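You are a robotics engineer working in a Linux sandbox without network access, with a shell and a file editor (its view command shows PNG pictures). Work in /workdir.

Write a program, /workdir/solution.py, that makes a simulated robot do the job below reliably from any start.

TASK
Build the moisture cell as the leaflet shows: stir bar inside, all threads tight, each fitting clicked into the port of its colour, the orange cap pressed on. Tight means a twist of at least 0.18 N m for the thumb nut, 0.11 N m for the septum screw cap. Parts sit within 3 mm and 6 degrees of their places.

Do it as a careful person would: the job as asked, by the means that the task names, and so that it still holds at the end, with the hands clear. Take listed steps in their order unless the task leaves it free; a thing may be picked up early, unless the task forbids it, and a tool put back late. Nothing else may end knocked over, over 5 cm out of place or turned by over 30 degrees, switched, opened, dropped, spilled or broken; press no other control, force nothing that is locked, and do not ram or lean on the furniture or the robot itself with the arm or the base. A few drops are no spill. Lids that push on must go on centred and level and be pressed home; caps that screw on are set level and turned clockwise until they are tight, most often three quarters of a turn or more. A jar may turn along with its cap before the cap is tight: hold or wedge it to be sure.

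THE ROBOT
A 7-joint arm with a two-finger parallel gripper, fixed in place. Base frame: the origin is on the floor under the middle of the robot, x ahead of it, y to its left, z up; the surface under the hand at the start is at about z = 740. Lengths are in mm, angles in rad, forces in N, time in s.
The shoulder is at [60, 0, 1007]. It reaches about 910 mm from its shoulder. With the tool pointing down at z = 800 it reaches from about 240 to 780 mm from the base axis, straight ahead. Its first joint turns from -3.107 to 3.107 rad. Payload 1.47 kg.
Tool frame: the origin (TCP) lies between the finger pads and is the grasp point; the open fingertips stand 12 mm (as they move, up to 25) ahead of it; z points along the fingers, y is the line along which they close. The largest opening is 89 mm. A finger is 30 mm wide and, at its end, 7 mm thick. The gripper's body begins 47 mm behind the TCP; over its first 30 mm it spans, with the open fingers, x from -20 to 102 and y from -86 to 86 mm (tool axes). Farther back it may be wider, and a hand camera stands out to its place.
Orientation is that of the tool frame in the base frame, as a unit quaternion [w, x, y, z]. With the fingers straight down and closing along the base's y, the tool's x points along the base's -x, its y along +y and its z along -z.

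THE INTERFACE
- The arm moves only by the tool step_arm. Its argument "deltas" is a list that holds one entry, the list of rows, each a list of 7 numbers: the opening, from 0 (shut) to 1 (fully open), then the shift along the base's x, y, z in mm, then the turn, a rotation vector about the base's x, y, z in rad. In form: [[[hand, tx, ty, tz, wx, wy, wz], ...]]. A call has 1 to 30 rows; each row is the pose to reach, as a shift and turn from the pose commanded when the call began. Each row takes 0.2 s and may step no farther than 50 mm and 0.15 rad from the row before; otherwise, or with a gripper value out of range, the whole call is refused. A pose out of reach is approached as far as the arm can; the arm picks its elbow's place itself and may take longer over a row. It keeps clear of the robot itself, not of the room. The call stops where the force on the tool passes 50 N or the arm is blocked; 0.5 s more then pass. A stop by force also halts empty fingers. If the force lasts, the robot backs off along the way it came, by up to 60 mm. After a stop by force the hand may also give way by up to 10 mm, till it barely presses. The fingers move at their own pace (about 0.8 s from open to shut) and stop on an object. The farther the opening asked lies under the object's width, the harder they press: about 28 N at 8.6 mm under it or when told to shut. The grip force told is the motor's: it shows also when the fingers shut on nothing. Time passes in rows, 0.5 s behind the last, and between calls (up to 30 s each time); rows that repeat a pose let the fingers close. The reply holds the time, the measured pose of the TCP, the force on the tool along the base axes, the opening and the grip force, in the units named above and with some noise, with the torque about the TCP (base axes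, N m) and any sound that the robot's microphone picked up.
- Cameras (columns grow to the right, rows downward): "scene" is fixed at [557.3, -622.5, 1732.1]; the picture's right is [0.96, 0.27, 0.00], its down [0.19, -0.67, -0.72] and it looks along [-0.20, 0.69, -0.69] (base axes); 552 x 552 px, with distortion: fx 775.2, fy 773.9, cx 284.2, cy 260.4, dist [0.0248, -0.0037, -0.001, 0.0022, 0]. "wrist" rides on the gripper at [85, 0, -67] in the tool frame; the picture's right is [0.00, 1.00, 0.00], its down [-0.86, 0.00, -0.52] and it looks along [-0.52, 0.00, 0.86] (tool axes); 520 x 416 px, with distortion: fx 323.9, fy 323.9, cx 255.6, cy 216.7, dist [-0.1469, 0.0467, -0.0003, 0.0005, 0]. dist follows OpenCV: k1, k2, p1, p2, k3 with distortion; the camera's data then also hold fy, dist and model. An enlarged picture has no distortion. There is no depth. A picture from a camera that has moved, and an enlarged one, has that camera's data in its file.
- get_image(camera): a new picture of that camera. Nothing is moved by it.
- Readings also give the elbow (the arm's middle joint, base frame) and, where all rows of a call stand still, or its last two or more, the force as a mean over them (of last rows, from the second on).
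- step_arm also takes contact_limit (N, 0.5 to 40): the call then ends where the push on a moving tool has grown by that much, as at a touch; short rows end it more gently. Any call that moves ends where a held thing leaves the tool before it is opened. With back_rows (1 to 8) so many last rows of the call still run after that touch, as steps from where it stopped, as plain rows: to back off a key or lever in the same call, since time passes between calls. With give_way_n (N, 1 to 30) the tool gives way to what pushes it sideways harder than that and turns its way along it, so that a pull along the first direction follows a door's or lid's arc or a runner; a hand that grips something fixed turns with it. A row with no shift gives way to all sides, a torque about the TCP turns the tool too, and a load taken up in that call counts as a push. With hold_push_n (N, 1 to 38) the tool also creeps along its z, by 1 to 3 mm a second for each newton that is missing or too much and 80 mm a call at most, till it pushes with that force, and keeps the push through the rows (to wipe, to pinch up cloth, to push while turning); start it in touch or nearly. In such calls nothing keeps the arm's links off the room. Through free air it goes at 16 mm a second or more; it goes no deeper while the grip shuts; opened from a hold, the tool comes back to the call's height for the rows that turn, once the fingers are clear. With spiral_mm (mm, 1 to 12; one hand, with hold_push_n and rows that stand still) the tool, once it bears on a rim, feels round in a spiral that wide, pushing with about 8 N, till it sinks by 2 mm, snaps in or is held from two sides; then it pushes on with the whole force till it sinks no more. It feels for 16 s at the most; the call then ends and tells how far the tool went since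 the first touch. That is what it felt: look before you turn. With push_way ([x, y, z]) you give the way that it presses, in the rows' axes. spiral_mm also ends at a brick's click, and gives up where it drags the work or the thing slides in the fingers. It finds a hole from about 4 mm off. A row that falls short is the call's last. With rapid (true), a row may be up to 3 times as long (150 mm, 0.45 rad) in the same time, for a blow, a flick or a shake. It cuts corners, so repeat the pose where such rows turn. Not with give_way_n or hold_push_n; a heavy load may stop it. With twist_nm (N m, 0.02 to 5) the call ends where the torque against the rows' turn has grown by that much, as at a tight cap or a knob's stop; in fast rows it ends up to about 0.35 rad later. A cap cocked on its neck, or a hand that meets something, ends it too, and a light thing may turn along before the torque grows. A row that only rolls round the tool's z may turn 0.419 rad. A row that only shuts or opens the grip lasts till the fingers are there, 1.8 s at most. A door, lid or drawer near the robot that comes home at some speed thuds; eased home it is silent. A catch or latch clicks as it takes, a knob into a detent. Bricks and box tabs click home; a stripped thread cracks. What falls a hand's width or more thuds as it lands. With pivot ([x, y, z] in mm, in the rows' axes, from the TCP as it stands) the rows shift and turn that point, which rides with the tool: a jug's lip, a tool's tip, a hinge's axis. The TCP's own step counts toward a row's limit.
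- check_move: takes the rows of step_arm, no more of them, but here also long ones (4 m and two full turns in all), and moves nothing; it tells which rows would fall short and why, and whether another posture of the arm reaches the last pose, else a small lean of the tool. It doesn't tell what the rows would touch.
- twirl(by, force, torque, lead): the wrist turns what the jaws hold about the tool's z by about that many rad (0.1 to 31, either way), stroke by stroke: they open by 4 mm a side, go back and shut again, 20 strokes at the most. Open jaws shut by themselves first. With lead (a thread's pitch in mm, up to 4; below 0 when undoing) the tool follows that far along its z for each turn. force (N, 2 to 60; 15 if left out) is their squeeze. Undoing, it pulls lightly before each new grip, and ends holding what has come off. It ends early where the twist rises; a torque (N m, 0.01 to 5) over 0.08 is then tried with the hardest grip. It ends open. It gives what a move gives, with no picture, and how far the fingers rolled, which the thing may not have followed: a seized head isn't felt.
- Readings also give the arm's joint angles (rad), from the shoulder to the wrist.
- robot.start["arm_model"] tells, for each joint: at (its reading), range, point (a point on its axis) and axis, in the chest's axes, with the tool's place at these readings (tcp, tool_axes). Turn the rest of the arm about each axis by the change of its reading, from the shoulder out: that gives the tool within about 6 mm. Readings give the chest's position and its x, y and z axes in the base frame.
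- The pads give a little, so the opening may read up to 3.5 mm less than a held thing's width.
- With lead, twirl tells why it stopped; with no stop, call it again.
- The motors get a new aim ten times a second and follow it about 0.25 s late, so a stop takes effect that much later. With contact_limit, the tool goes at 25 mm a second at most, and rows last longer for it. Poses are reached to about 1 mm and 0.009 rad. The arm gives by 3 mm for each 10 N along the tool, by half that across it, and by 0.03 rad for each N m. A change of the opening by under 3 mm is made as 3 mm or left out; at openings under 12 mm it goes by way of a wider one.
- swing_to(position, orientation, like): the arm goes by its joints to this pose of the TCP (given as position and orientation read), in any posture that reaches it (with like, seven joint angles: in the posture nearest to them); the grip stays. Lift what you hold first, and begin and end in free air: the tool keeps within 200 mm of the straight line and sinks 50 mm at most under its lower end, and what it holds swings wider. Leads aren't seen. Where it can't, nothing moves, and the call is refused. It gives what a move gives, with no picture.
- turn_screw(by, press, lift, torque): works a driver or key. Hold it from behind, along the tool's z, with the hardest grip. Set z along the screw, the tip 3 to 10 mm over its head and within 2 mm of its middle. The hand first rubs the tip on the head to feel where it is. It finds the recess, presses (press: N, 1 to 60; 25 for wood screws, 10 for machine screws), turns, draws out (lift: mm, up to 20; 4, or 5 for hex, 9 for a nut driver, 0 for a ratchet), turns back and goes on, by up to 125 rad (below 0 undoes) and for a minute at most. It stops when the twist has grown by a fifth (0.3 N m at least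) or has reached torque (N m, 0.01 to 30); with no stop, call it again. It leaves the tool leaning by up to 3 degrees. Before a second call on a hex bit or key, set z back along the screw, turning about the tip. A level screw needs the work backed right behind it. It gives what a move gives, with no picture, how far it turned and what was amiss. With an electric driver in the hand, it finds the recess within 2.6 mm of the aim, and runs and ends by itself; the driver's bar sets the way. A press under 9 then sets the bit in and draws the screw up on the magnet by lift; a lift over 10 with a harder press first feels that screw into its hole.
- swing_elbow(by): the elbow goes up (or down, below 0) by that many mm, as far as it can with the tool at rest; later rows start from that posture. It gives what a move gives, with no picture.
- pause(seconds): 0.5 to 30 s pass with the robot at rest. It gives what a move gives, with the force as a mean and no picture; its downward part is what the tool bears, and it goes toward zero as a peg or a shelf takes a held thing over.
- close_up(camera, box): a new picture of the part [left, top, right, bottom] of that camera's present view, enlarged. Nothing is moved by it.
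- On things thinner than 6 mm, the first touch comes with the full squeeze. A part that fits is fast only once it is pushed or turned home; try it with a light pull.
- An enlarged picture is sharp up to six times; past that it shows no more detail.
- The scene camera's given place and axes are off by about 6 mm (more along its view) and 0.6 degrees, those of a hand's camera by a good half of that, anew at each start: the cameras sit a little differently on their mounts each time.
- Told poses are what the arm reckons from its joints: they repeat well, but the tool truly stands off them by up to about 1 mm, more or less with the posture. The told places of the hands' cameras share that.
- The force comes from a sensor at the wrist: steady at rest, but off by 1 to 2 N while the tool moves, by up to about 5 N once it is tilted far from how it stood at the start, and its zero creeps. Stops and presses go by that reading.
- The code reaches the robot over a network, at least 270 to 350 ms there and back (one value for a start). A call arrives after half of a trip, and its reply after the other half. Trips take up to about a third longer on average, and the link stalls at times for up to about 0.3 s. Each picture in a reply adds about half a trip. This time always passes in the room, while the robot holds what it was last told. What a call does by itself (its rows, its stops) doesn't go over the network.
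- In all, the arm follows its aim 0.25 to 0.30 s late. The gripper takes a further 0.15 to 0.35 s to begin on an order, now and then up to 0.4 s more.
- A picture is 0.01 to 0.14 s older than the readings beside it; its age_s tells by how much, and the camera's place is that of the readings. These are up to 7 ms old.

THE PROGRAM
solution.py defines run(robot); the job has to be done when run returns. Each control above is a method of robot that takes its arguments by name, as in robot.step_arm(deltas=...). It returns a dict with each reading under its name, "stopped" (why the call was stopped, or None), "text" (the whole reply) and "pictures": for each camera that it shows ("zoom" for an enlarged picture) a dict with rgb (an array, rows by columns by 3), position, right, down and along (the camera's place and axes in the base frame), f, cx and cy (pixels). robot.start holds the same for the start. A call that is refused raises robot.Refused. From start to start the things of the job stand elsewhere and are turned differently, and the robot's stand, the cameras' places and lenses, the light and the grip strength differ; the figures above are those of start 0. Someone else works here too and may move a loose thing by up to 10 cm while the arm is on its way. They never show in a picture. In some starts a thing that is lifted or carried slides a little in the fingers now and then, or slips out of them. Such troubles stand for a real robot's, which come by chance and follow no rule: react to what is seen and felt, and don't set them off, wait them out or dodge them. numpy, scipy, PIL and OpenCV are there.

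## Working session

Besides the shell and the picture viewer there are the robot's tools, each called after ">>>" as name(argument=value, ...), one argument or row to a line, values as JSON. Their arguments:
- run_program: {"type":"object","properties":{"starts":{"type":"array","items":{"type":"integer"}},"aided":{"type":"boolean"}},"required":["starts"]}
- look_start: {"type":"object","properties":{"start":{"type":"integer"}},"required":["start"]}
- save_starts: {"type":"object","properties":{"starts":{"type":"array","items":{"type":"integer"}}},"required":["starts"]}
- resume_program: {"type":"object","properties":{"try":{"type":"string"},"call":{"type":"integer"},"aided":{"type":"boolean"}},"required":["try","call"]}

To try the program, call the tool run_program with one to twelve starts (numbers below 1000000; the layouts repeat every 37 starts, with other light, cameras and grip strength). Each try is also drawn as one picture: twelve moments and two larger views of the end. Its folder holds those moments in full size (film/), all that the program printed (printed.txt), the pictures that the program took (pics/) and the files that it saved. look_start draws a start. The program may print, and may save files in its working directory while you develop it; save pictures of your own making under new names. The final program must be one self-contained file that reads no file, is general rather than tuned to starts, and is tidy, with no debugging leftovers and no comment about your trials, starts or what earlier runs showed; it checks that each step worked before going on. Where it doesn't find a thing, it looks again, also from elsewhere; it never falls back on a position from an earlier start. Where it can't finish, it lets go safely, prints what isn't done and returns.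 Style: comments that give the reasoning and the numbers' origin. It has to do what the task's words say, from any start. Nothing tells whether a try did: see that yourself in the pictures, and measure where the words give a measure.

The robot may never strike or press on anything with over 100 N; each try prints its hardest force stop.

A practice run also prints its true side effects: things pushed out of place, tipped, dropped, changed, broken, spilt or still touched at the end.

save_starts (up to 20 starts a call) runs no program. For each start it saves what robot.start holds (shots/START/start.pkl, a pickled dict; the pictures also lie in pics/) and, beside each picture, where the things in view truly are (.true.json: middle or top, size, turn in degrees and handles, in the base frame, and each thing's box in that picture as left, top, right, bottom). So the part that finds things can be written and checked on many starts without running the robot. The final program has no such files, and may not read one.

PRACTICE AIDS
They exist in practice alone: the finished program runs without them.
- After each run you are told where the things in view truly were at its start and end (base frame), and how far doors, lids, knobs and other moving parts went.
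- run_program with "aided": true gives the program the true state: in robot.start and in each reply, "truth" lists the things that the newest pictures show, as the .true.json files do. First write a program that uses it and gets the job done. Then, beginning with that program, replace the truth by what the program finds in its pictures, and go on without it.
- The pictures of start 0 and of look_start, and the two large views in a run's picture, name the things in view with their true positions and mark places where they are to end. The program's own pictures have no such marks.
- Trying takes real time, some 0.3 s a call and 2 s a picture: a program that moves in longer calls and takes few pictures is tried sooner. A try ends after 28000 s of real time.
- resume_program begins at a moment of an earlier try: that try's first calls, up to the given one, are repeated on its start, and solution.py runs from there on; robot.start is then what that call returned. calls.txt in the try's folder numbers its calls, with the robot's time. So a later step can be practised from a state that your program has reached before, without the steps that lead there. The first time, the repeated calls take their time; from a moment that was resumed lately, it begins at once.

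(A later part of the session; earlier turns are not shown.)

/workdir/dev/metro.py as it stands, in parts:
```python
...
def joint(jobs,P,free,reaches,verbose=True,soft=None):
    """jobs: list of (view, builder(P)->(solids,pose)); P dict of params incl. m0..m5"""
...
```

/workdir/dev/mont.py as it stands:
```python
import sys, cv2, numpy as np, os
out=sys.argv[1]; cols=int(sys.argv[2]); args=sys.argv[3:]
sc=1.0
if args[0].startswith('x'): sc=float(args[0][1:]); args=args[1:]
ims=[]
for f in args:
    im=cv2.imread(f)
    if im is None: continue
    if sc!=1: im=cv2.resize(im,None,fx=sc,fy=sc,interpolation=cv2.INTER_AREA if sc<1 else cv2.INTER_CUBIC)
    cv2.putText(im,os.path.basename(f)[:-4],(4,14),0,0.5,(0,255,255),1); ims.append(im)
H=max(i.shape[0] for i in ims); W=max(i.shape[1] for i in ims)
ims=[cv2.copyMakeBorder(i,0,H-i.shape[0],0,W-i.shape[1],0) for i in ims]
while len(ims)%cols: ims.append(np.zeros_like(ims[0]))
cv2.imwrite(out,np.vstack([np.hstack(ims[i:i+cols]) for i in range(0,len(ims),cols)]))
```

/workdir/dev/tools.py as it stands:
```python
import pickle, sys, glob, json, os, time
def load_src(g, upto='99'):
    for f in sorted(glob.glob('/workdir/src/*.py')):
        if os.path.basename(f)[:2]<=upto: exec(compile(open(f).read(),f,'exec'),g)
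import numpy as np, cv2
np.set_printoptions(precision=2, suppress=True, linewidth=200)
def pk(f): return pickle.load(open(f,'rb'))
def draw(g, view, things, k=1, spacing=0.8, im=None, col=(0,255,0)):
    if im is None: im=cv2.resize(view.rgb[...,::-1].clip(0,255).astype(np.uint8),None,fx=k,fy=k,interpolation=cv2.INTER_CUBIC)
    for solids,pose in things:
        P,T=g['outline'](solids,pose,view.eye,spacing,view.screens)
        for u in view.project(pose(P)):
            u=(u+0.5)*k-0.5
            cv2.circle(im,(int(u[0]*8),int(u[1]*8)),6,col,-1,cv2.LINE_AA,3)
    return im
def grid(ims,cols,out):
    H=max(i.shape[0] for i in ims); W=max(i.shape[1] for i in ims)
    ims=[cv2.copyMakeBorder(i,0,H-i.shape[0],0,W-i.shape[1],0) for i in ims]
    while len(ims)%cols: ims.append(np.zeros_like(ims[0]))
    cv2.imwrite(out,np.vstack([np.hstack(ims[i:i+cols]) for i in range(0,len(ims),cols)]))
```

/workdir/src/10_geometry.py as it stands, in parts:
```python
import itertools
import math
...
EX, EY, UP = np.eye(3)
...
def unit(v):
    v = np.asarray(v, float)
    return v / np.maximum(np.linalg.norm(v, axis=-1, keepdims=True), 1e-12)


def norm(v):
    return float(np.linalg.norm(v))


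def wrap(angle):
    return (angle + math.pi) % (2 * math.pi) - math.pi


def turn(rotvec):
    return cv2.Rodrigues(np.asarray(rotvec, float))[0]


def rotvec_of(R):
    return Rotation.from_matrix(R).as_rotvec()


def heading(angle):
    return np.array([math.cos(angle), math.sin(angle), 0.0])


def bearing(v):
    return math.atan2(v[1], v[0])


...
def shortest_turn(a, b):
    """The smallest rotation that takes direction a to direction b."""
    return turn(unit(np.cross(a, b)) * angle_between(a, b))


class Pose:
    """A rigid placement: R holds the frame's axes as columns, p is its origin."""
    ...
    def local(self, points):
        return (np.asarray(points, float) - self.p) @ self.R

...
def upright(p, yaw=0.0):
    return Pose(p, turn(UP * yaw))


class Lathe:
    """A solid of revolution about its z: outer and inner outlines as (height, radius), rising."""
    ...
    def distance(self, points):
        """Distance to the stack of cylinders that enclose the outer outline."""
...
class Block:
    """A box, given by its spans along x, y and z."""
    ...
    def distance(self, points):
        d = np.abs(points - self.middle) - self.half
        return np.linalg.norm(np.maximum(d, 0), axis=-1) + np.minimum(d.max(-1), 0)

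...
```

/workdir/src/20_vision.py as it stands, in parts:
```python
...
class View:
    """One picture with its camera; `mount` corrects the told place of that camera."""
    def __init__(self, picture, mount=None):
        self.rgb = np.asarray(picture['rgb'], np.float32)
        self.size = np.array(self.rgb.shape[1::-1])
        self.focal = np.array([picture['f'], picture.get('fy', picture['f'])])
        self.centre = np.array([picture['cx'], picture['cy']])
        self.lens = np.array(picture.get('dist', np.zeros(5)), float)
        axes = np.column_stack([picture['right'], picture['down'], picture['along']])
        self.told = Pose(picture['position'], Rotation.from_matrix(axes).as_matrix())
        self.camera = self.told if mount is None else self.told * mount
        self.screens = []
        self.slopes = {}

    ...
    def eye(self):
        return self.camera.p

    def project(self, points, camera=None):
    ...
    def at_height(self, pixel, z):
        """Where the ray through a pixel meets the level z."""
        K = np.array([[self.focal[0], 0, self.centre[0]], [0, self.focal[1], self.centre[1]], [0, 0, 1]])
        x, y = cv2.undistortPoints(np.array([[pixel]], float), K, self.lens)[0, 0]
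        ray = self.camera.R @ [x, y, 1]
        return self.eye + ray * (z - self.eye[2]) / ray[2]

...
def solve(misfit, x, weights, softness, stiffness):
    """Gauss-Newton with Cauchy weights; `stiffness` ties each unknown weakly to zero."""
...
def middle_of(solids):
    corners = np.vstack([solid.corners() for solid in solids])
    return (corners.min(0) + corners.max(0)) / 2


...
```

```bash
cd /workdir; d=$(ls -d runs/* | tail -1); grep -v -e '^chest' -e '^elbow' -e '^orient' $d/log.txt | cut -c1-700; python3 dev/mont.py v/a.png 3 $d/s?.png $d/rack?.png $d/long?.png $d/small?.png; python3 dev/mont.py v/b.png 3 $d/g?.png
```

```text
/workdir/runs/005_start0 ['src', 'shots', 'solution.py', 'dev', 'v']
3 survey t 7.8 p [119.1, 544.4, 1088.5] F [0.2, -0.2, -0.1] T [0.03, 0.03, -0.01] w 88.7 0.0 q [0.51, -0.127, 1.03, 1.929, -0.333, 0.908, 0.93] None
5 survey t 10.7 p [331.1, 331.3, 1088.8] F [-0.2, -0.4, -0.4] T [0.05, -0.02, -0.02] w 88.7 0.1 q [0.667, -0.585, 0.202, 2.423, 0.103, 0.754, 0.026] None
7 survey t 13.6 p [542.7, 120.5, 1088.7] F [0.1, 0.0, -0.2] T [0.01, 0.03, -0.02] w 88.7 0.0 q [0.621, -0.293, -0.438, 2.145, 0.246, 0.831, -0.742] None
25  t 48.2 p [329.9, -60.6, 950.1] F [-0.2, 0.0, -0.1] T [0.0, -0.04, 0.01] w 88.7 0.0 q [0.354, -0.768, -0.496, 2.656, -0.356, 1.218, 2.019] None
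31 hover t 58.1 p [519.4, -100.3, 799.0] F [-0.2, 0.0, -0.5] T [-0.01, -0.03, 0.0] w 16.3 0.0 q [1.73, -0.813, -1.85, 2.155, -0.981, 0.997, 0.178] None
[0, 0, 0] 59.2 [519.8, -100.6, 799.1] [-0.3, -0.1, -0.1] None
[0, 0, 0] 60.3 [519.8, -100.6, 799.2] [-0.3, 0.0, -0.1] None
[0.3, 0, 0] 61.4 [519.8, -100.7, 800.3] [-0.1, 0.0, -0.2] None
[0.3, 0, 0] 62.5 [519.8, -100.6, 800.2] [-0.2, -0.1, -0.2] None
[0.3, 0, 0] 63.6 [521.0, -100.0, 800.3] [-0.3, -0.1, 0.0] None
[-0.3, 0, 0] 64.7 [520.9, -100.0, 800.3] [-0.3, -0.2, 0.0] None
[-0.3, 0, 0] 65.8 [519.8, -100.5, 800.1] [-0.1, -0.1, 0.1] None
[-0.3, 0, 0] 66.9 [519.9, -100.5, 800.1] [-0.2, -0.1, 0.1] None
[0, 1, 0] 68.0 [519.7, -99.5, 800.3] [-0.1, 0.0, 0.0] None
[0, 1, 0] 69.1 [520.3, -98.2, 800.2] [-0.1, -0.1, -0.3] None
[0, -1, 0] 70.2 [519.7, -100.0, 800.3] [-0.2, 0.1, -0.3] None
[0, -1, 0] 71.3 [519.9, -100.5, 800.2] [-0.4, 0.1, -0.3] None
[0, 0, -1] 72.4 [519.6, -100.7, 799.2] [-0.3, 0.1, -0.3] None
[0, 0, 1] 73.5 [519.7, -100.7, 800.0] [-0.4, 0.1, -0.3] None
[10, 0, 0] 74.7 [530.1, -100.6, 800.2] [-0.1, -0.4, 0.2] None
[-10, 0, 0] 75.8 [519.6, -100.8, 799.8] [-0.2, 0.0, -0.1] None
[0, 0, -25] 76.9 [520.4, -100.6, 775.7] [-0.1, 0.0, -0.3] None
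[0, 0, -15] 78.5 [520.1, -100.9, 765.0] [-0.4, -0.2, 0.2] stopped in row 1: the force on the tool changed by as much as was asked; the commanded pose now lies on the row's line, as far along as the tool got
t: 78.5
position: [520.1, -100.9, 765.0]
wrist_force: [-0.4, -0.2, 0.2]
torque: [0.01, -0.06, 0.0]
width: 16.3
grip_force: 0.1
joint angles: [1.791, -0.857, -1.946, 2.154, -1.059, 0.939, 0.216]
joints allow a turn about the tool's z of: [3.491, -3.316]
stopped in row 1: the force on the tool changed by as much as was asked; the commanded pose now lies on the row's line, as far along as the tool got
[0, 0, 0] 80.1 [520.0, -100.9, 765.0] [-0.3, -0.1, -0.1] None
[0, 0, 0] 81.7 [520.0, -100.9, 765.0] [-0.4, -0.1, -0.2] None
[0, 0, 1] 83.1 [520.2, -100.7, 766.1] [-0.3, -0.2, -0.3] None
[0, 0, 1] 84.6 [520.3, -100.7, 767.0] [-0.4, 0.0, -0.3] None
[0, 0, 5] 86.1 [520.1, -100.8, 771.5] [-0.5, -0.2, -0.3] None
[0, 0, 0] 89.5 [520.3, -100.6, 765.0] [-3.2, -0.3, 9.0] None
t: 89.5
position: [520.3, -100.6, 765.0]
wrist_force: [-3.2, -0.3, 9.0]
mean force: [-3.67, -0.49, 8.52]
torque: [0.0, 0.03, -0.02]
width: 16.3
grip_force: 0.1
joint angles: [1.791, -0.857, -1.946, 2.155, -1.061, 0.937, 0.218]
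joints allow a turn about the tool's z of: [3.491, -3.316]
[0, 0, 0] 90.9 [520.3, -100.6, 765.0] [-3.3, -0.3, 9.1] None
[0, 0, 40] 92.1 [519.9, -100.7, 800.5] [-0.6, -0.4, -0.2] None
{'stopped': None, 'text': 'would fall short: row 3 (row 3: the arm is stretched; short by 168.0 mm and 0.0 rad; no clear posture reaches the last pose from here)', 'would fall short': 'row 3 (row 3: the arm is stretched; short by 168.0 mm and 0.0 rad; no clear posture reaches the last pose from here)', 'pictures': {}}
would fall short: row 2 (row 2: joint 2, 7 at its end (1 is at the shoulder); short by 1.0 mm and 0.349 rad; another posture of the arm reaches the last pose)
every row is in reach
t: 97.5
position: [399.8, 200.5, 1049.3]
wrist_force: [-0.4, 0.0, -0.5]
torque: [0.0, -0.06, 0.01]
width: 16.3
grip_force: 0.1
joint angles: [0.674, -0.286, -0.12, 2.096, -0.038, 1.333, -1.005]
```

View /workdir/v/a.png

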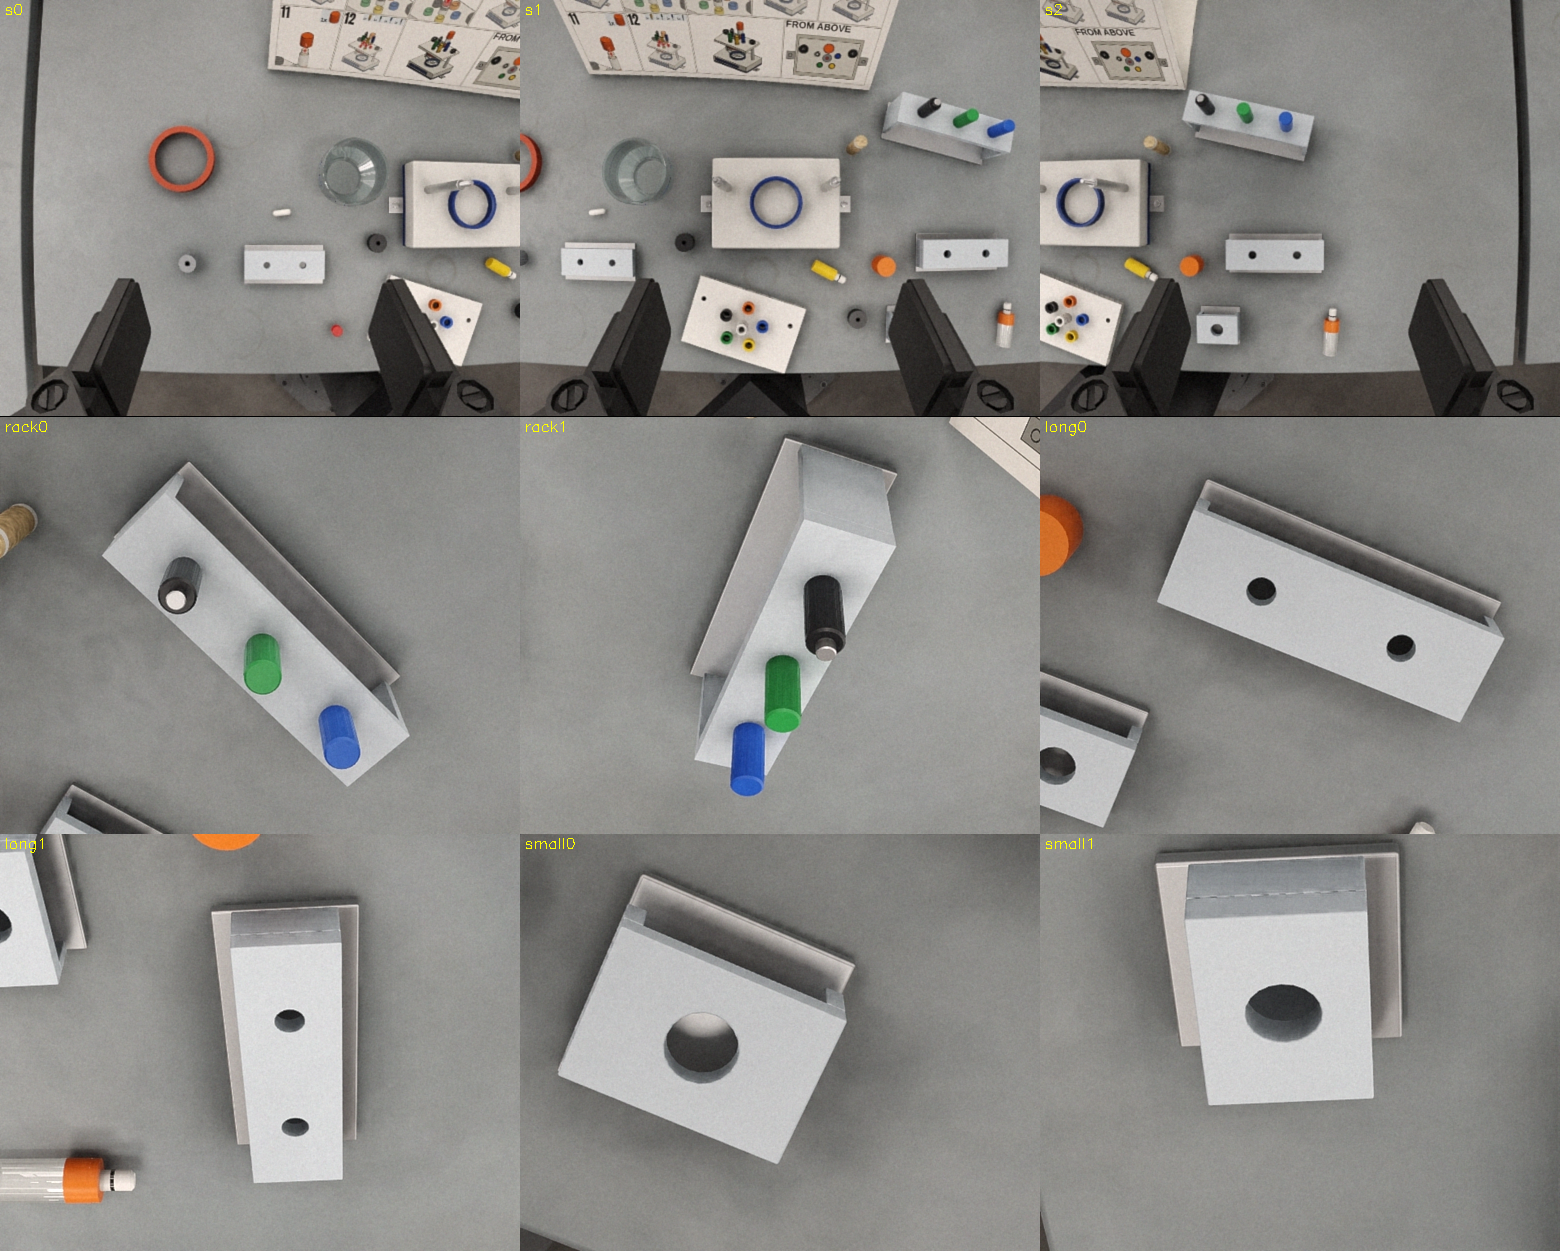

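View /workdir/v/b.png

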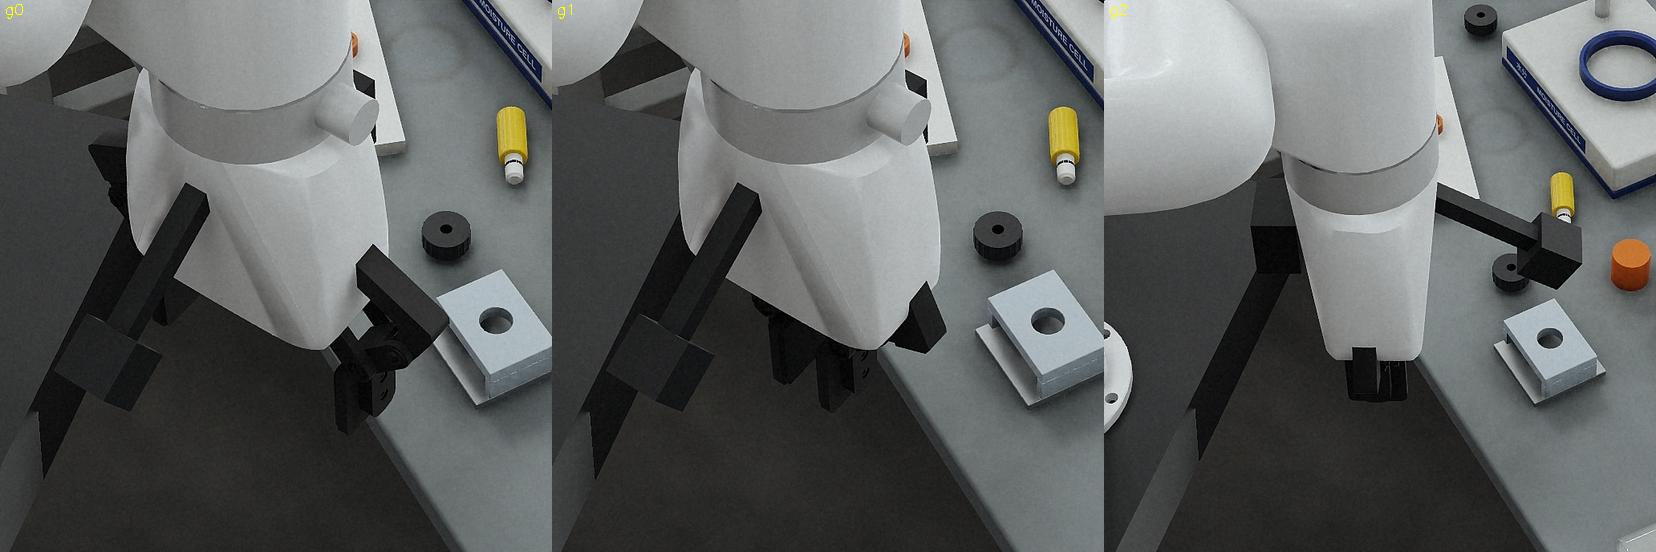

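```bash
cd /workdir/dev; cat > m6.py <<'EOF'
from metro import *
P=pk('P3.pkl'); g=globals()
mount=Pose([P['m0'],P['m1'],P['m2']],turn(np.array([P['m3'],P['m4'],P['m5']])/300))
d='/workdir/runs/005_start0/'
V=lambda n:View(pk(d+n+'.pkl'),mount)
def stand(Q):
    S=[Block((-Q['l'],Q['l']),(-Q['fw'],Q['fw']),(0,3)),Block((-Q['l'],Q['l']),(-Q['w'],Q['w']),(3,Q['h']))]
    for k in Q['holes']: S.append(Lathe([(Q['h'],Q['r'])],at=(k*Q['d'],0,0),clear=True))
    return S,upright([Q['X'],Q['Y'],740],Q['A']/30)
ims=[]
def go(names,**k):
    Q=dict(P,**k); J=[(V(n),stand) for n in names]
    if k['X'] is None:
        v=J[1][0]; c=(v.at_height((289,187),740+k['h'])+v.at_height((295,293),740+k['h']))/2; Q.update(X=c[0],Y=c[1])
    Q=joint(J,Q,['X','Y','A','l','h'],[5,3,2],False)
    Q=joint(J,Q,['X','Y','A','l','fw','w','h','r','d'],[3,2,1.5,1,.6]); ims.append(draw(g,J[1][0],[stand(Q)],.75,2))
go(['rack0','rack1'],X=615,Y=280,A=np.radians(-58)*30,l=83,fw=28,w=20,h=64,r=8,d=50,holes=(-1,0,1))
go(['long0','long1'],X=None,Y=0,A=np.radians(-45)*30,l=65,fw=28,w=20,h=28,r=5.5,d=30,holes=(-1,1))
go(['small0','small1'],X=384,Y=115,A=np.radians(-45)*30,l=28.5,fw=28,w=20,h=26,r=8.5,d=0,holes=(0,))
go(['flat0','flat1'],X=129,Y=497,A=np.radians(-45)*30,l=56,fw=28,w=20,h=14,r=4.5,d=25,holes=(-1,1))
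v=V('s1'); a,b=v.at_height((71,73),740),v.at_height((349,89),740); print('leaflet foot',a,b,norm(a-b))
L=upright([523,618,740],np.radians(-49)); print(L.local(a),L.local(b))
s=View(pk('/workdir/shots/0/start.pkl')['pictures']['scene'])
z=View(dict(json.load(open('/workdir/runs/002_start0/pics/001_zoom.json')),rgb=np.zeros((552,552,3))))
for u,h in (((219,24),1005),((506,258),1005),((312,558),740),((66,291),740),((473,487),740)): print(u,L.local(z.at_height(u,h)))
# gripper
for n,pts in (('003_start0/grip4',dict(box=[(164,213),(168,266),(208,266),(170,183),(198,183)],cam=[(453,232),(432,288),(396,268),(420,220)],body=[(232,340),(310,342),(195,180),(326,185)],tip=[(252,413),(298,413)])),):
    p=pk('/workdir/runs/'+n+'.pkl'); v=View(p); T=Pose(p['tp'],p['tR'])
    for k,us in pts.items():
        for u in us:
            r=unit(v.at_height(u,740)-v.eye); e=T.local(v.eye); rr=r@T.R
            y={'box':20,'cam':14,'body':45,'tip':12}[k]*np.sign(e[1]); t=(y-e[1])/rr[1]; print(k,e+t*rr)
for n,pts in (('003_start0/grip2',[(188,380),(200,381),(166,310),(128,255),(135,236),(176,308),(341,407),(350,407),(370,385),(412,290),(360,250),(340,325),(372,350)]),('003_start0/grip3',[(248,408),(258,408),(240,385),(228,350),(174,296),(284,415),(296,415),(312,395),(330,350),(369,320),(352,283)])):
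    p=pk('/workdir/runs/'+n+'.pkl'); v=View(p); T=Pose(p['tp'],p['tR']); print(n)
    for u in pts:
        r=unit(v.at_height(u,740)-v.eye); e=T.local(v.eye); rr=r@T.R; t=(-10-e[0])/rr[0]; print(np.round(e+t*rr)[1:],end=' ')
    print()
grid(ims,4,'/workdir/v/a.png')
EOF
python3 m6.py
```

```text
{'X': 614.38, 'Y': 280.17, 'A': -30.29, 'l': 81.17, 'fw': 27.81, 'w': 20.06, 'h': 63.2, 'r': 7.75, 'd': 49.98}
median res per view [0.14, 0.28]
{'X': 513.58, 'Y': 133.25, 'A': -23.57, 'l': 65.84, 'fw': 27.83, 'w': 19.96, 'h': 28.03, 'r': 5.65, 'd': 29.96}
median res per view [0.1, 0.07]
{'X': 382.6, 'Y': 115.67, 'A': -23.55, 'l': 28.48, 'fw': 27.78, 'w': 19.92, 'h': 25.84, 'r': 8.72, 'd': 0.0}
median res per view [0.08, 0.08]
{'X': 128.42, 'Y': 496.8, 'A': -23.57, 'l': 55.78, 'fw': 27.35, 'w': 19.96, 'h': 13.82, 'r': 4.82, 'd': 25.0}
median res per view [0.16, 0.08]
leaflet foot [314.13 715.73 740.  ] [590.01 396.78 740.  ] 421.7071261532289
[-210.79  -93.52    0.  ] [210.92 -94.56   0.  ]
(219, 24) [-216.52   51.87  265.  ]
(506, 258) [203.32  48.45 265.  ]
(312, 558) [211.61 -87.48   0.  ]
(66, 291) [-218.62  -95.44    0.  ]
(473, 487) [198.65  94.82   0.  ]
box [ -57.55   20.   -123.96]
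box [-58.58  20.   -89.24]
box [-35.86  20.   -89.48]
box [ -52.44   20.   -143.02]
box [ -37.05   20.   -143.17]
cam [ 102.76   14.   -109.48]
cam [ 90.87  14.   -71.94]
cam [ 70.42  14.   -85.28]
cam [  84.31   14.   -117.09]
body [-22.31  45.   -56.5 ]
body [ 22.05  45.   -55.63]
body [ -34.63   45.   -160.19]
body [  35.19   45.   -157.82]
tip [-18.74  12.    21.  ]
tip [ 9.24 12.   20.65]
003_start0/grip2
[-58.   9.] [-50.   8.] [-67. -40.] [-87. -75.] [-81. -89.] [-61. -43.] [40. 10.] [46.  9.] [ 59. -10.] [ 85. -82.] [  55. -103.] [ 41. -50.] [ 60. -36.] 
003_start0/grip3
[-20.  23.] [-14.  22.] [-24.   6.] [-30. -18.] [-61. -51.] [ 3. 24.] [11. 22.] [22.  5.] [ 35. -31.] [ 59. -57.] [ 50. -80.] 
```

View /workdir/v/a.png

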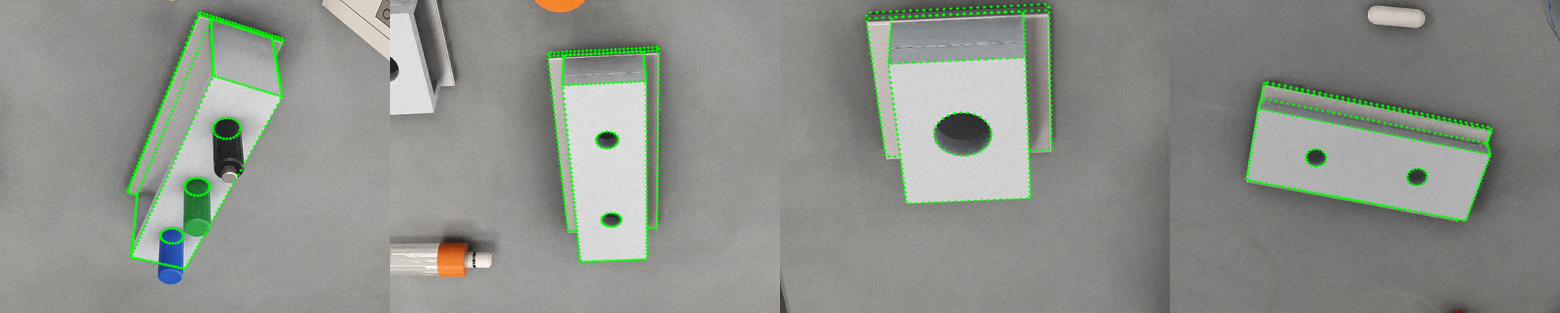

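```bash
cd /workdir; cat > src/30_kit.py <<'EOF'


# ---------------------------------------------------------------- the kit
# Sizes are in mm, measured on the parts in calibrated close-ups. A part's z is its axis and
# its origin the middle of the end that is lowest in the finished cell.

class Kind:
    """A sort of thing: its solids, and its skin as bands of (colour, (h, r), (h, r))."""

    def __init__(self, name, solids, skin=(), grip=None, rests=('upright',)):
        self.name, self.solids, self.skin = name, solids, skin
        self.grip = grip  # (width, lowest, highest) of the stretch that the pads may take
        self.rests = rests  # how it can lie on the bench, the usual way first
        corners = np.vstack([solid.corners() for solid in solids])
        self.middle = middle_of(solids)
        self.height = corners[:, 2].max()
        self.radius = np.abs(corners[:, :2]).max()
        self.reach = np.linalg.norm(corners - self.middle, axis=1).max()


class Thing:
    """One object in the room; its pose is None while its place is unknown."""

    def __init__(self, kind, pose=None):
        self.kind, self.pose = kind, pose
        self.fitted = False

    @property
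    def middle(self):
        return self.pose(self.kind.middle)


def mark(h, r, x=0.0, y=0.0):
    """A circle that shows in pictures but hides nothing: the rim of a hole."""
    return Lathe([(h, r)], at=(x, y, 0), clear=True)


def stand(name, half_length, height, hole, hole_places):
    solids = [Block((-half_length, half_length), (-28, 28), (0, 3)),
              Block((-half_length, half_length), (-20, 20), (3, height))]
    return Kind(name, solids + [mark(height, hole, x) for x in hole_places])


def fitting(name, colour, tail=0.0, tail_radius=0.0, nub=False):
    """A ribbed head (16 across, 34 long) over a plug with a black ring, and a tail under that."""
    shape = [(0, 3.3), (2, 5), (9, 5), (11, 5), (16, 5), (16, 8.05), (49, 8.05), (50, 7.1)]
    shape = [(h + tail, r) for h, r in shape + ([(50, 4), (56, 4)] if nub else [])]
    if tail:
        shape = [(0, tail_radius), (tail, tail_radius)] + shape
    skin = [(colour, (tail + 18, 8.05), (tail + 48, 8.05)), (colour, (tail + 50, 6.5), (tail + 50, 5))]
    rests = ('upright', 'lying') if tail else ('lying', 'upright', 'inverted')
    return Kind(name, [Lathe(shape)], skin, (16.1, tail + 16, tail + 49), rests)


STUDS = [np.array([x, 20.0, 0.0]) for x in (-64, 64)]
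BASE_TOP, STUD_SHOULDER, STUD_TOP = 35.0, 110.0, 129.2
BASE_MARKS = [Lathe([(BASE_TOP, 33.9), (45.5, 33.9)], [(BASE_TOP, 28.9), (43.5, 28.9), (45.5, 30.9)])] + [
    Lathe([(BASE_TOP, 5.95), (STUD_SHOULDER, 5.95), (STUD_SHOULDER, 2.95), (STUD_TOP - 1, 2.95), (STUD_TOP, 2)],
          at=stud) for stud in STUDS]
BASE = Kind('base', [Block((-85, 85), (-60, 60), (0, BASE_TOP - 0.5)), Block((-101, 101), (-10, 10), (0, 3))]
            + BASE_MARKS)

# The five ports stand on a circle of 28 mm, counter-clockwise from the side of the stud holes.
LID_TOP, PORT_TOP, NECK_TOP = 10.0, 18.0, 28.0
PORTS = {colour: heading(math.radians(90 + 72 * k)) * 28
         for k, colour in enumerate(('orange', 'black', 'green', 'yellow', 'blue'))}
LID = Kind('lid', [Block((-78, 78), (-50, 50), (0, LID_TOP)),
                   Lathe([(LID_TOP, 8), (NECK_TOP - 1, 8), (NECK_TOP, 7)], [(NECK_TOP - 1.2, 4.25), (NECK_TOP, 5.6)])]
           + [Lathe([(LID_TOP, 8.35), (PORT_TOP, 8.35)], [(PORT_TOP - 1.5, 5.05), (PORT_TOP, 6.65)], port)
              for port in PORTS.values()]
           + [mark(LID_TOP, 3.5, *stud[:2]) for stud in STUDS], grip=(16, PORT_TOP, NECK_TOP))

ANY_WAY = ('upright', 'inverted', 'lying')
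GLASS = Kind('glass cell', [Lathe([(0, 27), (16, 27), (34, 42), (44.7, 42), (72, 42)], [(72, 38.5)], clear=True)],
             grip=(84, 34, 72))
BAR = Kind('stir bar', [Lathe([(0, 1.8), (1.2, 3.2), (3.5, 4), (21.5, 4), (23.8, 3.2), (25, 1.8)])],
           [('white', (3, 4), (22, 4))], (8, 3, 22), ('lying',))
RING = Kind('seal ring', [Lathe([(0, 46.5), (12, 46.5)], [(0, 43), (9, 43), (9, 38), (12, 38)])],
            [('brick', (12, 40), (12, 45))], (10, 0, 12))
NUT = Kind('thumb nut', [Lathe([(0, 7.75), (5, 7.75), (5, 13.05), (16, 13.05)], [(0, 3.3), (16, 3.3)])],
           [('black', (6, 13.05), (15, 13.05)), ('black', (16, 11.5), (16, 5)), ('black', (5, 9), (5, 12))],
           (26.2, 5, 16), ANY_WAY)
SEPTUM = Kind('septum', [Lathe([(0, 3.5), (0.7, 4.2), (8, 4.2), (8, 7.5), (16, 7.5), (17, 6.5)])],
              [('red', (9, 7.5), (15, 7.5)), ('red', (17, 5.5), (17, 1)), ('red', (1, 4.2), (7, 4.2))],
              (15, 8, 16), ANY_WAY)
SCREW_CAP = Kind('septum screw cap', [Lathe([(0, 12), (20.5, 12)], [(0, 8.5), (18, 8.5), (18, 4), (20.5, 4)])],
                 [('grey', (2, 12), (19, 12)), ('grey', (20.5, 11), (20.5, 5.5)), ('black', (20.5, 2), (20.5, 0.5))],
                 (24.2, 0, 20.5), ANY_WAY)
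TUBE = Kind('drying tube', [Lathe([(0, 3.3), (2, 5), (9, 5), (11, 5), (16, 5), (16, 10.5), (32, 10.5), (66, 10.35)])],
            [('orange', (17.5, 10.5), (30.5, 10.5)), ('pale', (35, 10.35), (63, 10.35))],
            (20.8, 16, 66), ('lying', 'upright', 'inverted'))
SIEVE = Kind('sieve cartridge', [Lathe([(0.8, 8), (5.8, 8), (51.8, 8), (56.8, 8)])],
             [('tan', (8, 8), (50, 8)), ('tan', (56.8, 6.5), (56.8, 1))], (16, 1, 57), ('upright', 'lying'))
CAP = Kind('orange cap', [Lathe([(0, 13.5), (25, 13.5)])],
           [('orange', (2, 13.5), (23, 13.5)), ('orange', (25, 12), (25, 1))], (27, 0, 25), ANY_WAY)
STOPPER = fitting('port stopper', 'yellow')
ELECTRODE = fitting('electrode', 'black', 36, 3, nub=True)
DRAIN = fitting('drain tube', 'green', 36, 2)
DOSER = fitting('dosing tip', 'blue', 36, 2)

RACK_TOP = 64.0
RACK = stand('rack', 81, RACK_TOP, 8, ())
RACK_SLOTS = (-50, 0, 50)
STANDS = [stand('tube stand', 66, 28, 5.65, (-30, 30)), stand('sieve stand', 28.5, 26, 8.75, (0,)),
          stand('septum stand', 56, 14, 4.8, (-25, 25))]

# The leaflet is a board 420 wide whose top leans 145 back at a height of 265; its origin is the
# middle of its foot. As an obstacle it is a flight of steps that encloses the board and its prop.
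LEAFLET_LEAN = math.atan2(145, 265)
LEAFLET_FACE = [Block((-210.5, 210.5), (0, 1), (0, 302))]
LEAFLET = Kind('leaflet', [Block((-212, 212), (h * math.tan(LEAFLET_LEAN) - 2, 192), (0, h + 19))
                           for h in range(0, 265, 19)])
EOF
cat > src/40_arm.py <<'EOF'


# ---------------------------------------------------------------- the arm

FULL_OPEN = 89.0


class Trouble(Exception):
    """A step went wrong in a way that a fresh attempt may mend."""


def tips_ahead(width):
    """How far the fingertips stand ahead of the TCP: they swing on 55 mm links, from 12 to 25."""
    return math.sqrt(55 ** 2 - (width / 2 - 8.9) ** 2) - 30


def tool_down(p, yaw, pitch=0.0):
    """Fingers down, the camera's side towards `yaw`; a pitch swings the fingers towards that side."""
    return Pose(p, np.column_stack([heading(yaw), heading(yaw - math.pi / 2), -UP]) @ turn(EY * pitch))


def finger_solids(width):
    tip = tips_ahead(width)
    return [block for side in (-1, 1) for block in (
        Block((-16.5, 16.5), (side * width / 2, side * (width / 2 + 9)), (tip - 45, tip)),
        Block((-16.5, 16.5), (side * (width / 2 + 6), side * (width / 2 + 22)), (tip - 62, tip - 8)))]


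def lattice(x, y, z, spacing):
    """Points on the faces of a box."""
    axes = [np.linspace(a, b, max(2, math.ceil(abs(b - a) / spacing) + 1)) for a, b in (x, y, z)]
    points = np.array(list(itertools.product(*axes)))
    return points[((points == points[0]) | (points == points[-1])).any(1)]


# Body, camera, camera bracket and the box on the far side, in tool axes.
HAND_BODY = np.vstack([lattice((-21, 21), (-50, 50), (-85, -47), 13), lattice((-34, 34), (-50, 50), (-155, -95), 20),
                       lattice((68, 108), (-15, 15), (-100, -54), 13), lattice((35, 68), (-7, 7), (-140, -100), 14),
                       lattice((-64, -30), (-21, 21), (-137, -82), 14)])


@functools.cache
def hand_points(width):
    """Points on the hand at an opening (whole mm), each with the room that it needs round it."""
    tip, points, room = tips_ahead(width), [], []
    for rise in (0, 3, 7, 12, 18, 25, 33, 42, 52, 61):
        # A finger is 7 mm thick at its end and thickens towards its joint; its corners are rounded.
        half = 12.5 if rise == 0 else 15.5
        ring = lattice((-half, half), (width / 2, width / 2 + 7 + 0.42 * rise), (0, 0), 4.5)[::2]
        ring = ring[(np.abs(ring[:, 0]) == half) | (ring[:, 1] == ring[0, 1]) | (ring[:, 1] == ring[-1, 1])
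                    | (rise == 0)]
        points.append(ring + UP * (tip - rise))
        room.append(np.full(len(ring), 0.5 + 0.05 * rise))
    joint, elbow = np.array([0, width / 2 + 33, tip - 61]), np.array([0, 58 + 0.33 * width, -52 - 0.3 * width])
    link = np.array([joint + (elbow - joint) * t + EX * x for t in np.linspace(0, 1, 4) for x in (-8, 8)])
    finger = np.vstack(points + [link])
    room = np.concatenate(room + [np.full(len(link), 7.0)])
    return (np.vstack([finger, finger * [1, -1, 1], HAND_BODY]),
            np.concatenate([room, room, np.full(len(HAND_BODY), 7.0)]))


class Linkage:
    """The arm's joints as robot.start describes them; all methods take many postures at once."""

    def __init__(self, start):
        model, chest = start['arm_model'], np.array(start['chest position'])
        self.at = np.array(model['at'])
        self.low, self.high = np.array(model['range']).T
        self.points, self.axes = np.array(model['point']) + chest, unit(model['axis'])
        self.tool = Pose(model['tcp'] + chest, Rotation.from_matrix(np.transpose(model['tool_axes'])).as_matrix())
        self.shoulder = self.points[1]
        # Past these bends the hand would come near the forearm.
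        self.low[5], self.high[5] = max(self.low[5], -1.5), min(self.high[5], 2.3)

    def forward(self, q):
        """Tool axes and places, and the joints' points and axes."""
        R, p = np.tile(np.eye(3), (len(q), 1, 1)), np.zeros((len(q), 3))
        points, axes = [], []
        for k, (point, axis) in enumerate(zip(self.points, self.axes)):
            points.append(R @ point + p)
            axes.append(R @ axis)
            K, a = np.cross(np.eye(3), axis), (q[:, k] - self.at[k])[:, None, None]
            R = R @ (np.eye(3) + np.sin(a) * K + (1 - np.cos(a)) * (K @ K))
            p = points[-1] - R @ point
        return R @ self.tool.R, R @ self.tool.p + p, np.stack(points, 1), np.stack(axes, 1)

    def inverse(self, poses, seed=None):
        """Elbow-up postures for tool poses, and how awkward each is (infinite if out of reach)."""
        want_R, want_p = np.array([pose.R for pose in poses]), np.array([pose.p for pose in poses])
        if seed is None:
            wrist = want_p - 240 * want_R[:, :, 2] - self.shoulder
            q = np.tile([0, 0, 0, 1.7, 0, 1.3, 0.0], (len(poses), 1))
            q[:, 0] = np.arctan2(wrist[:, 1], wrist[:, 0])
            # Roll the hand as it would be rolled after standing the wanted pose upright.
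            level = [shortest_turn(pose.axis, -UP) @ pose.R[:, 0] for pose in poses]
            q[:, 6] = wrap(q[:, 0] - [bearing(x) for x in level])
            q[:, 5] -= 1.2 * (want_R[:, :2, 2] * unit(wrist[:, :2])).sum(1)
        else:
            q = np.tile(np.array(seed, float), (len(poses), 1))
        for k in range(45):
            q = np.clip(q, self.low + 0.06, self.high - 0.06)
            R, p, points, axes = self.forward(q)
            # Lengths count in units of 300 mm, to weigh about as much as angles.
            miss = np.hstack([(want_p - p) / 300, Rotation.from_matrix(want_R @ R.transpose(0, 2, 1)).as_rotvec()])
            J = np.concatenate([np.cross(axes, p[:, None] - points) / 300, axes], 2).transpose(0, 2, 1)
            wish = (np.maximum(self.low + 0.35 - q, 0) - np.maximum(q - self.high + 0.35, 0)) * 0.8
            if seed is None:
                wish[:, 2] -= 0.25 * q[:, 2]
            wish *= k < 35
            grown = J @ J.transpose(0, 2, 1) + np.eye(6) * (0.02 if k < 12 else 0.001)
            step = wish + (J.transpose(0, 2, 1) @ np.linalg.solve(grown, miss[..., None] - J @ wish[..., None]))[..., 0]
            q = q + step * np.minimum(1, 0.4 / np.maximum(np.abs(step).max(1, keepdims=True), 1e-9))
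        room = np.minimum(q - self.low, self.high - q).min(1)
        weakest = np.linalg.svd(J, compute_uv=False)[:, -1]
        awkward = (8 * np.maximum(0.4 - room, 0) + 25 * np.maximum(0.22 - weakest, 0) + 0.3 * q[:, 2] ** 2
                   + 0.2 * q[:, 4] ** 2)
        return q, np.where((np.abs(miss).max(1) < 1e-3) & (room > 0.05) & (q[:, 3] > 0.6), awkward, np.inf)

    def pose(self, q):
        R, p, _, _ = self.forward(np.array([q]))
        return Pose(p[0], R[0])

    def limbs(self, q):
        """Balls that enclose the wrist, the forearm and the elbow: centres and radii."""
        R, p, points, _ = (a[0] for a in self.forward(np.array([q])))
        wrist = [p - R[:, 2] * back for back in (170, 210, 250)]
        forearm = np.linspace(points[5], points[3], 8)
        return np.vstack([wrist, forearm]), np.array([52] * 3 + [62, 62] + [75] * 6)


class Arm:
    """The robot's controls in terms of poses."""

    def __init__(self, robot):
        self.robot, self.reading = robot, robot.start
        self.linkage = Linkage(robot.start)
        self.opening = min(FULL_OPEN, self.reading['width'] + 0.5)
        self.lens = View(robot.start['pictures']['wrist'])
        self.camera_in_tool = self.linkage.tool.inverse() * self.lens.told
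        self.mount = Pose()
        self.heard = ''

    def call(self, control, **arguments):
        try:
            reply = getattr(self.robot, control)(**arguments)
        except self.robot.Refused as refusal:
            raise Trouble(f'{control} was refused: {refusal}') from refusal
        if 'position' in reply:
            self.reading = reply
        self.heard += ' '.join(line for line in reply['text'].splitlines() if line.startswith('sound'))
        return reply

    @property
    def pose(self):
        w, x, y, z = self.reading['orientation']
        return Pose(self.reading['position'], Rotation.from_quat([x, y, z, w]).as_matrix())

    @property
    def posture(self):
        return np.array(self.reading['joint angles'])

    @property
    def width(self):
        return self.reading['width']

    @property
    def force(self):
        return np.array(self.reading.get('mean force', self.reading['wrist_force']))

    def rows(self, steps, **options):
        """Runs rows of (shift, turn) from the commanded pose; gives why it stopped, or None."""
        hand = self.opening / FULL_OPEN
        return self.call('step_arm', deltas=[[[hand, *map(float, step)] for step in steps]], **options)['stopped']

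    def shift(self, shift, rotvec=(0, 0, 0), stride=30.0, **options):
        """A straight move by so much, `stride` mm a row."""
        move = np.concatenate([shift, rotvec])
        count = max(1, math.ceil(norm(shift) / stride), math.ceil(norm(rotvec) / 0.12))
        for first in range(0, count, 30):
            stopped = self.rows([move * (k + 1) / count for k in range(min(30, count - first))], **options)
            if stopped:
                return stopped
        return None

    def move(self, pose, stride=30.0, **options):
        now = self.pose
        return self.shift(pose.p - now.p, rotvec_of(pose.R @ now.R.T), stride, **options)

    def settle(self, pose, point=(0, 0, 0), within=0.4):
        """Nudges the tool till a point that rides with it stands over its place.

        The joints stick by up to a millimetre, but the reading shows where they stopped."""
        for attempt in range(6):
            miss = pose(point) - self.pose(point)
            if norm(miss[:2]) < within + 0.05 * attempt and abs(miss[2]) < 0.8:
                break
            self.shift(miss * 0.8)

    def grip(self, opening):
        self.opening = float(np.clip(opening, 0, FULL_OPEN))
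        self.rows(np.zeros((2, 6)))

    def swing(self, q):
        pose = self.linkage.pose(q)
        x, y, z, w = Rotation.from_matrix(pose.R).as_quat().tolist()
        return self.call('swing_to', position=pose.p.tolist(), orientation=[w, x, y, z], like=q.tolist())['stopped']

    def camera_at(self, tool):
        return tool * self.camera_in_tool * self.mount

    def viewpoint(self, point, distance, yaw, pitch=0.0):
        """The tool pose that has a point on the camera's axis, at a distance."""
        camera = self.camera_at(tool_down((0, 0, 0), yaw, pitch))
        return tool_down(point - camera.axis * distance - camera.p, yaw, pitch)

    def look(self, points=None, border=0.0):
        """A picture of the hand camera, enlarged to frame some points with a border (mm) if given."""
        if points is None:
            picture = self.call('get_image', camera='wrist')['pictures']['wrist']
        else:
            camera, size = self.camera_at(self.pose), self.lens.size
            pixels = self.lens.project(np.atleast_2d(points), camera)
            pad = border * self.lens.focal[0] / max(camera.local(np.atleast_2d(points))[:, 2].mean(), 50)
            # Beyond six times an enlargement shows no more detail.
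            half = size / 2 * np.clip(((np.ptp(pixels, axis=0) + 2 * pad) / size).max(), 1 / 6, 1)
            centre = np.clip((pixels.min(0) + pixels.max(0)) / 2, half, size - half)
            box = np.round([*(centre - half), *(centre + half)]).astype(int).tolist()
            picture = self.call('close_up', camera='wrist', box=box)['pictures']['zoom']
        view = View(picture, self.mount)
        view.tool = view.told * self.camera_in_tool.inverse()
        view.screens = [(finger_solids(self.width), view.tool)]
        return view
EOF
sed -i 's/^import itertools/import functools\nimport itertools/' src/10_geometry.py
sed -i 's/        self.slopes = {}/        self.slopes = {}\n        self.tool = None/' src/20_vision.py
cd dev; cat > k1.py <<'EOF'
from tools import *
load_src(globals(),'40')
s=pk('/workdir/shots/0/start.pkl'); L=Linkage(s)
for q,p in (([0.354,-0.768,-0.496,2.656,-0.356,1.218,2.019],[329.9,-60.6,950.1]),([1.791,-0.857,-1.946,2.154,-1.059,0.939,0.216],[520.1,-100.9,765.0]),([1.538,1.178,0.019,0.365,-0.019,1.6,-1.484],[81.7,706.0,910.4])):
    print(L.pose(q).p-p)
print(len(hand_points(20)[0]))
for r,z,pitch in ((250,765,0),(450,765,0),(700,765,0),(720,765,0),(790,765,.4),(840,765,.7),(500,910,1.57),(600,910,1.57),(500,910,1.0),(500,900,-.78)):
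    t=time.time()
    P=[tool_down([60+r,0,z],a,pitch) for a in np.radians(np.arange(-180,180,30))]
    q,c=L.inverse(P); print(r,z,pitch,np.round(c,1),q[6].round(2),round(time.time()-t,3))
for i in range(5):
    s=pk(f'/workdir/shots/{i}/start.pkl'); L=Linkage(s); c=L.tool.inverse()*View(s['pictures']['wrist']).told; print(c.p,c.axis.round(4))
EOF
python3 k1.py
```

```text
[0.09 0.09 0.3 ]
[0.52 0.47 0.39]
[-0.55  0.44  0.42]
894
250 765 0 [2.5 2.1 2.1 2.1 2.1 2.1 2.1 2.1 2.1 2.1 2.1 2.1] [-0.   -0.25 -0.    3.02 -0.    0.37 -0.  ] 0.022
450 765 0 [2.5 0.  0.  0.  0.  0.  0.  0.  0.  0.  0.  0. ] [-0.    0.3  -0.    2.32 -0.    0.52 -0.  ] 0.021
700 765 0 [inf 1.1 1.1 1.1 1.1 1.1 1.1 1.1 1.1 1.1 1.1 1.1] [-0.    1.08 -0.    0.96 -0.    1.1  -0.  ] 0.019
720 765 0 [inf 3.5 3.5 3.5 3.5 3.5 3.5 3.5 3.5 3.5 3.5 3.5] [-0.    1.25 -0.    0.65 -0.    1.24 -0.  ] 0.02
790 765 0.4 [inf inf inf inf inf 2.2 0.8 2.3 inf inf inf inf] [-0.    1.17 -0.    0.94 -0.    0.63 -0.  ] 0.02
840 765 0.7 [inf inf inf inf inf inf 0.8 inf inf inf inf inf] [-0.    1.3  -0.    0.87  0.    0.27 -0.  ] 0.021
500 910 1.57 [inf inf 3.  0.3 0.6 2.8 inf 2.8 0.6 0.3 3.  inf] [-0.    0.76  0.    2.62 -0.   -1.8  -0.  ] 0.021
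600 910 1.57 [inf inf inf 0.3 0.6 2.2 inf 2.2 0.6 0.3 inf inf] [-0.    0.82  0.    2.25 -0.   -1.49 -0.  ] 0.021
500 910 1.0 [inf inf 0.1 0.2 0.3 0.7 0.  0.7 0.3 0.2 0.1 inf] [-0.    0.13 -0.    2.76 -0.   -0.74  0.  ] 0.021
500 900 -0.78 [inf 0.6 0.2 0.1 0.1 0.4 3.1 0.4 0.1 0.1 0.2 0.6] [-0.    0.95 -0.    0.87 -0.    2.11 -0.  ] 0.02
[ 85.83   0.37 -67.16] [-0.52 -0.    0.86]
[ 85.88   0.48 -69.83] [-0.52 -0.    0.86]
[ 86.95  -0.61 -70.06] [-0.52 -0.    0.86]
[ 87.3   -0.22 -69.7 ] [-0.52 -0.    0.86]
[ 87.3    0.94 -69.55] [-0.52 -0.    0.86]
```

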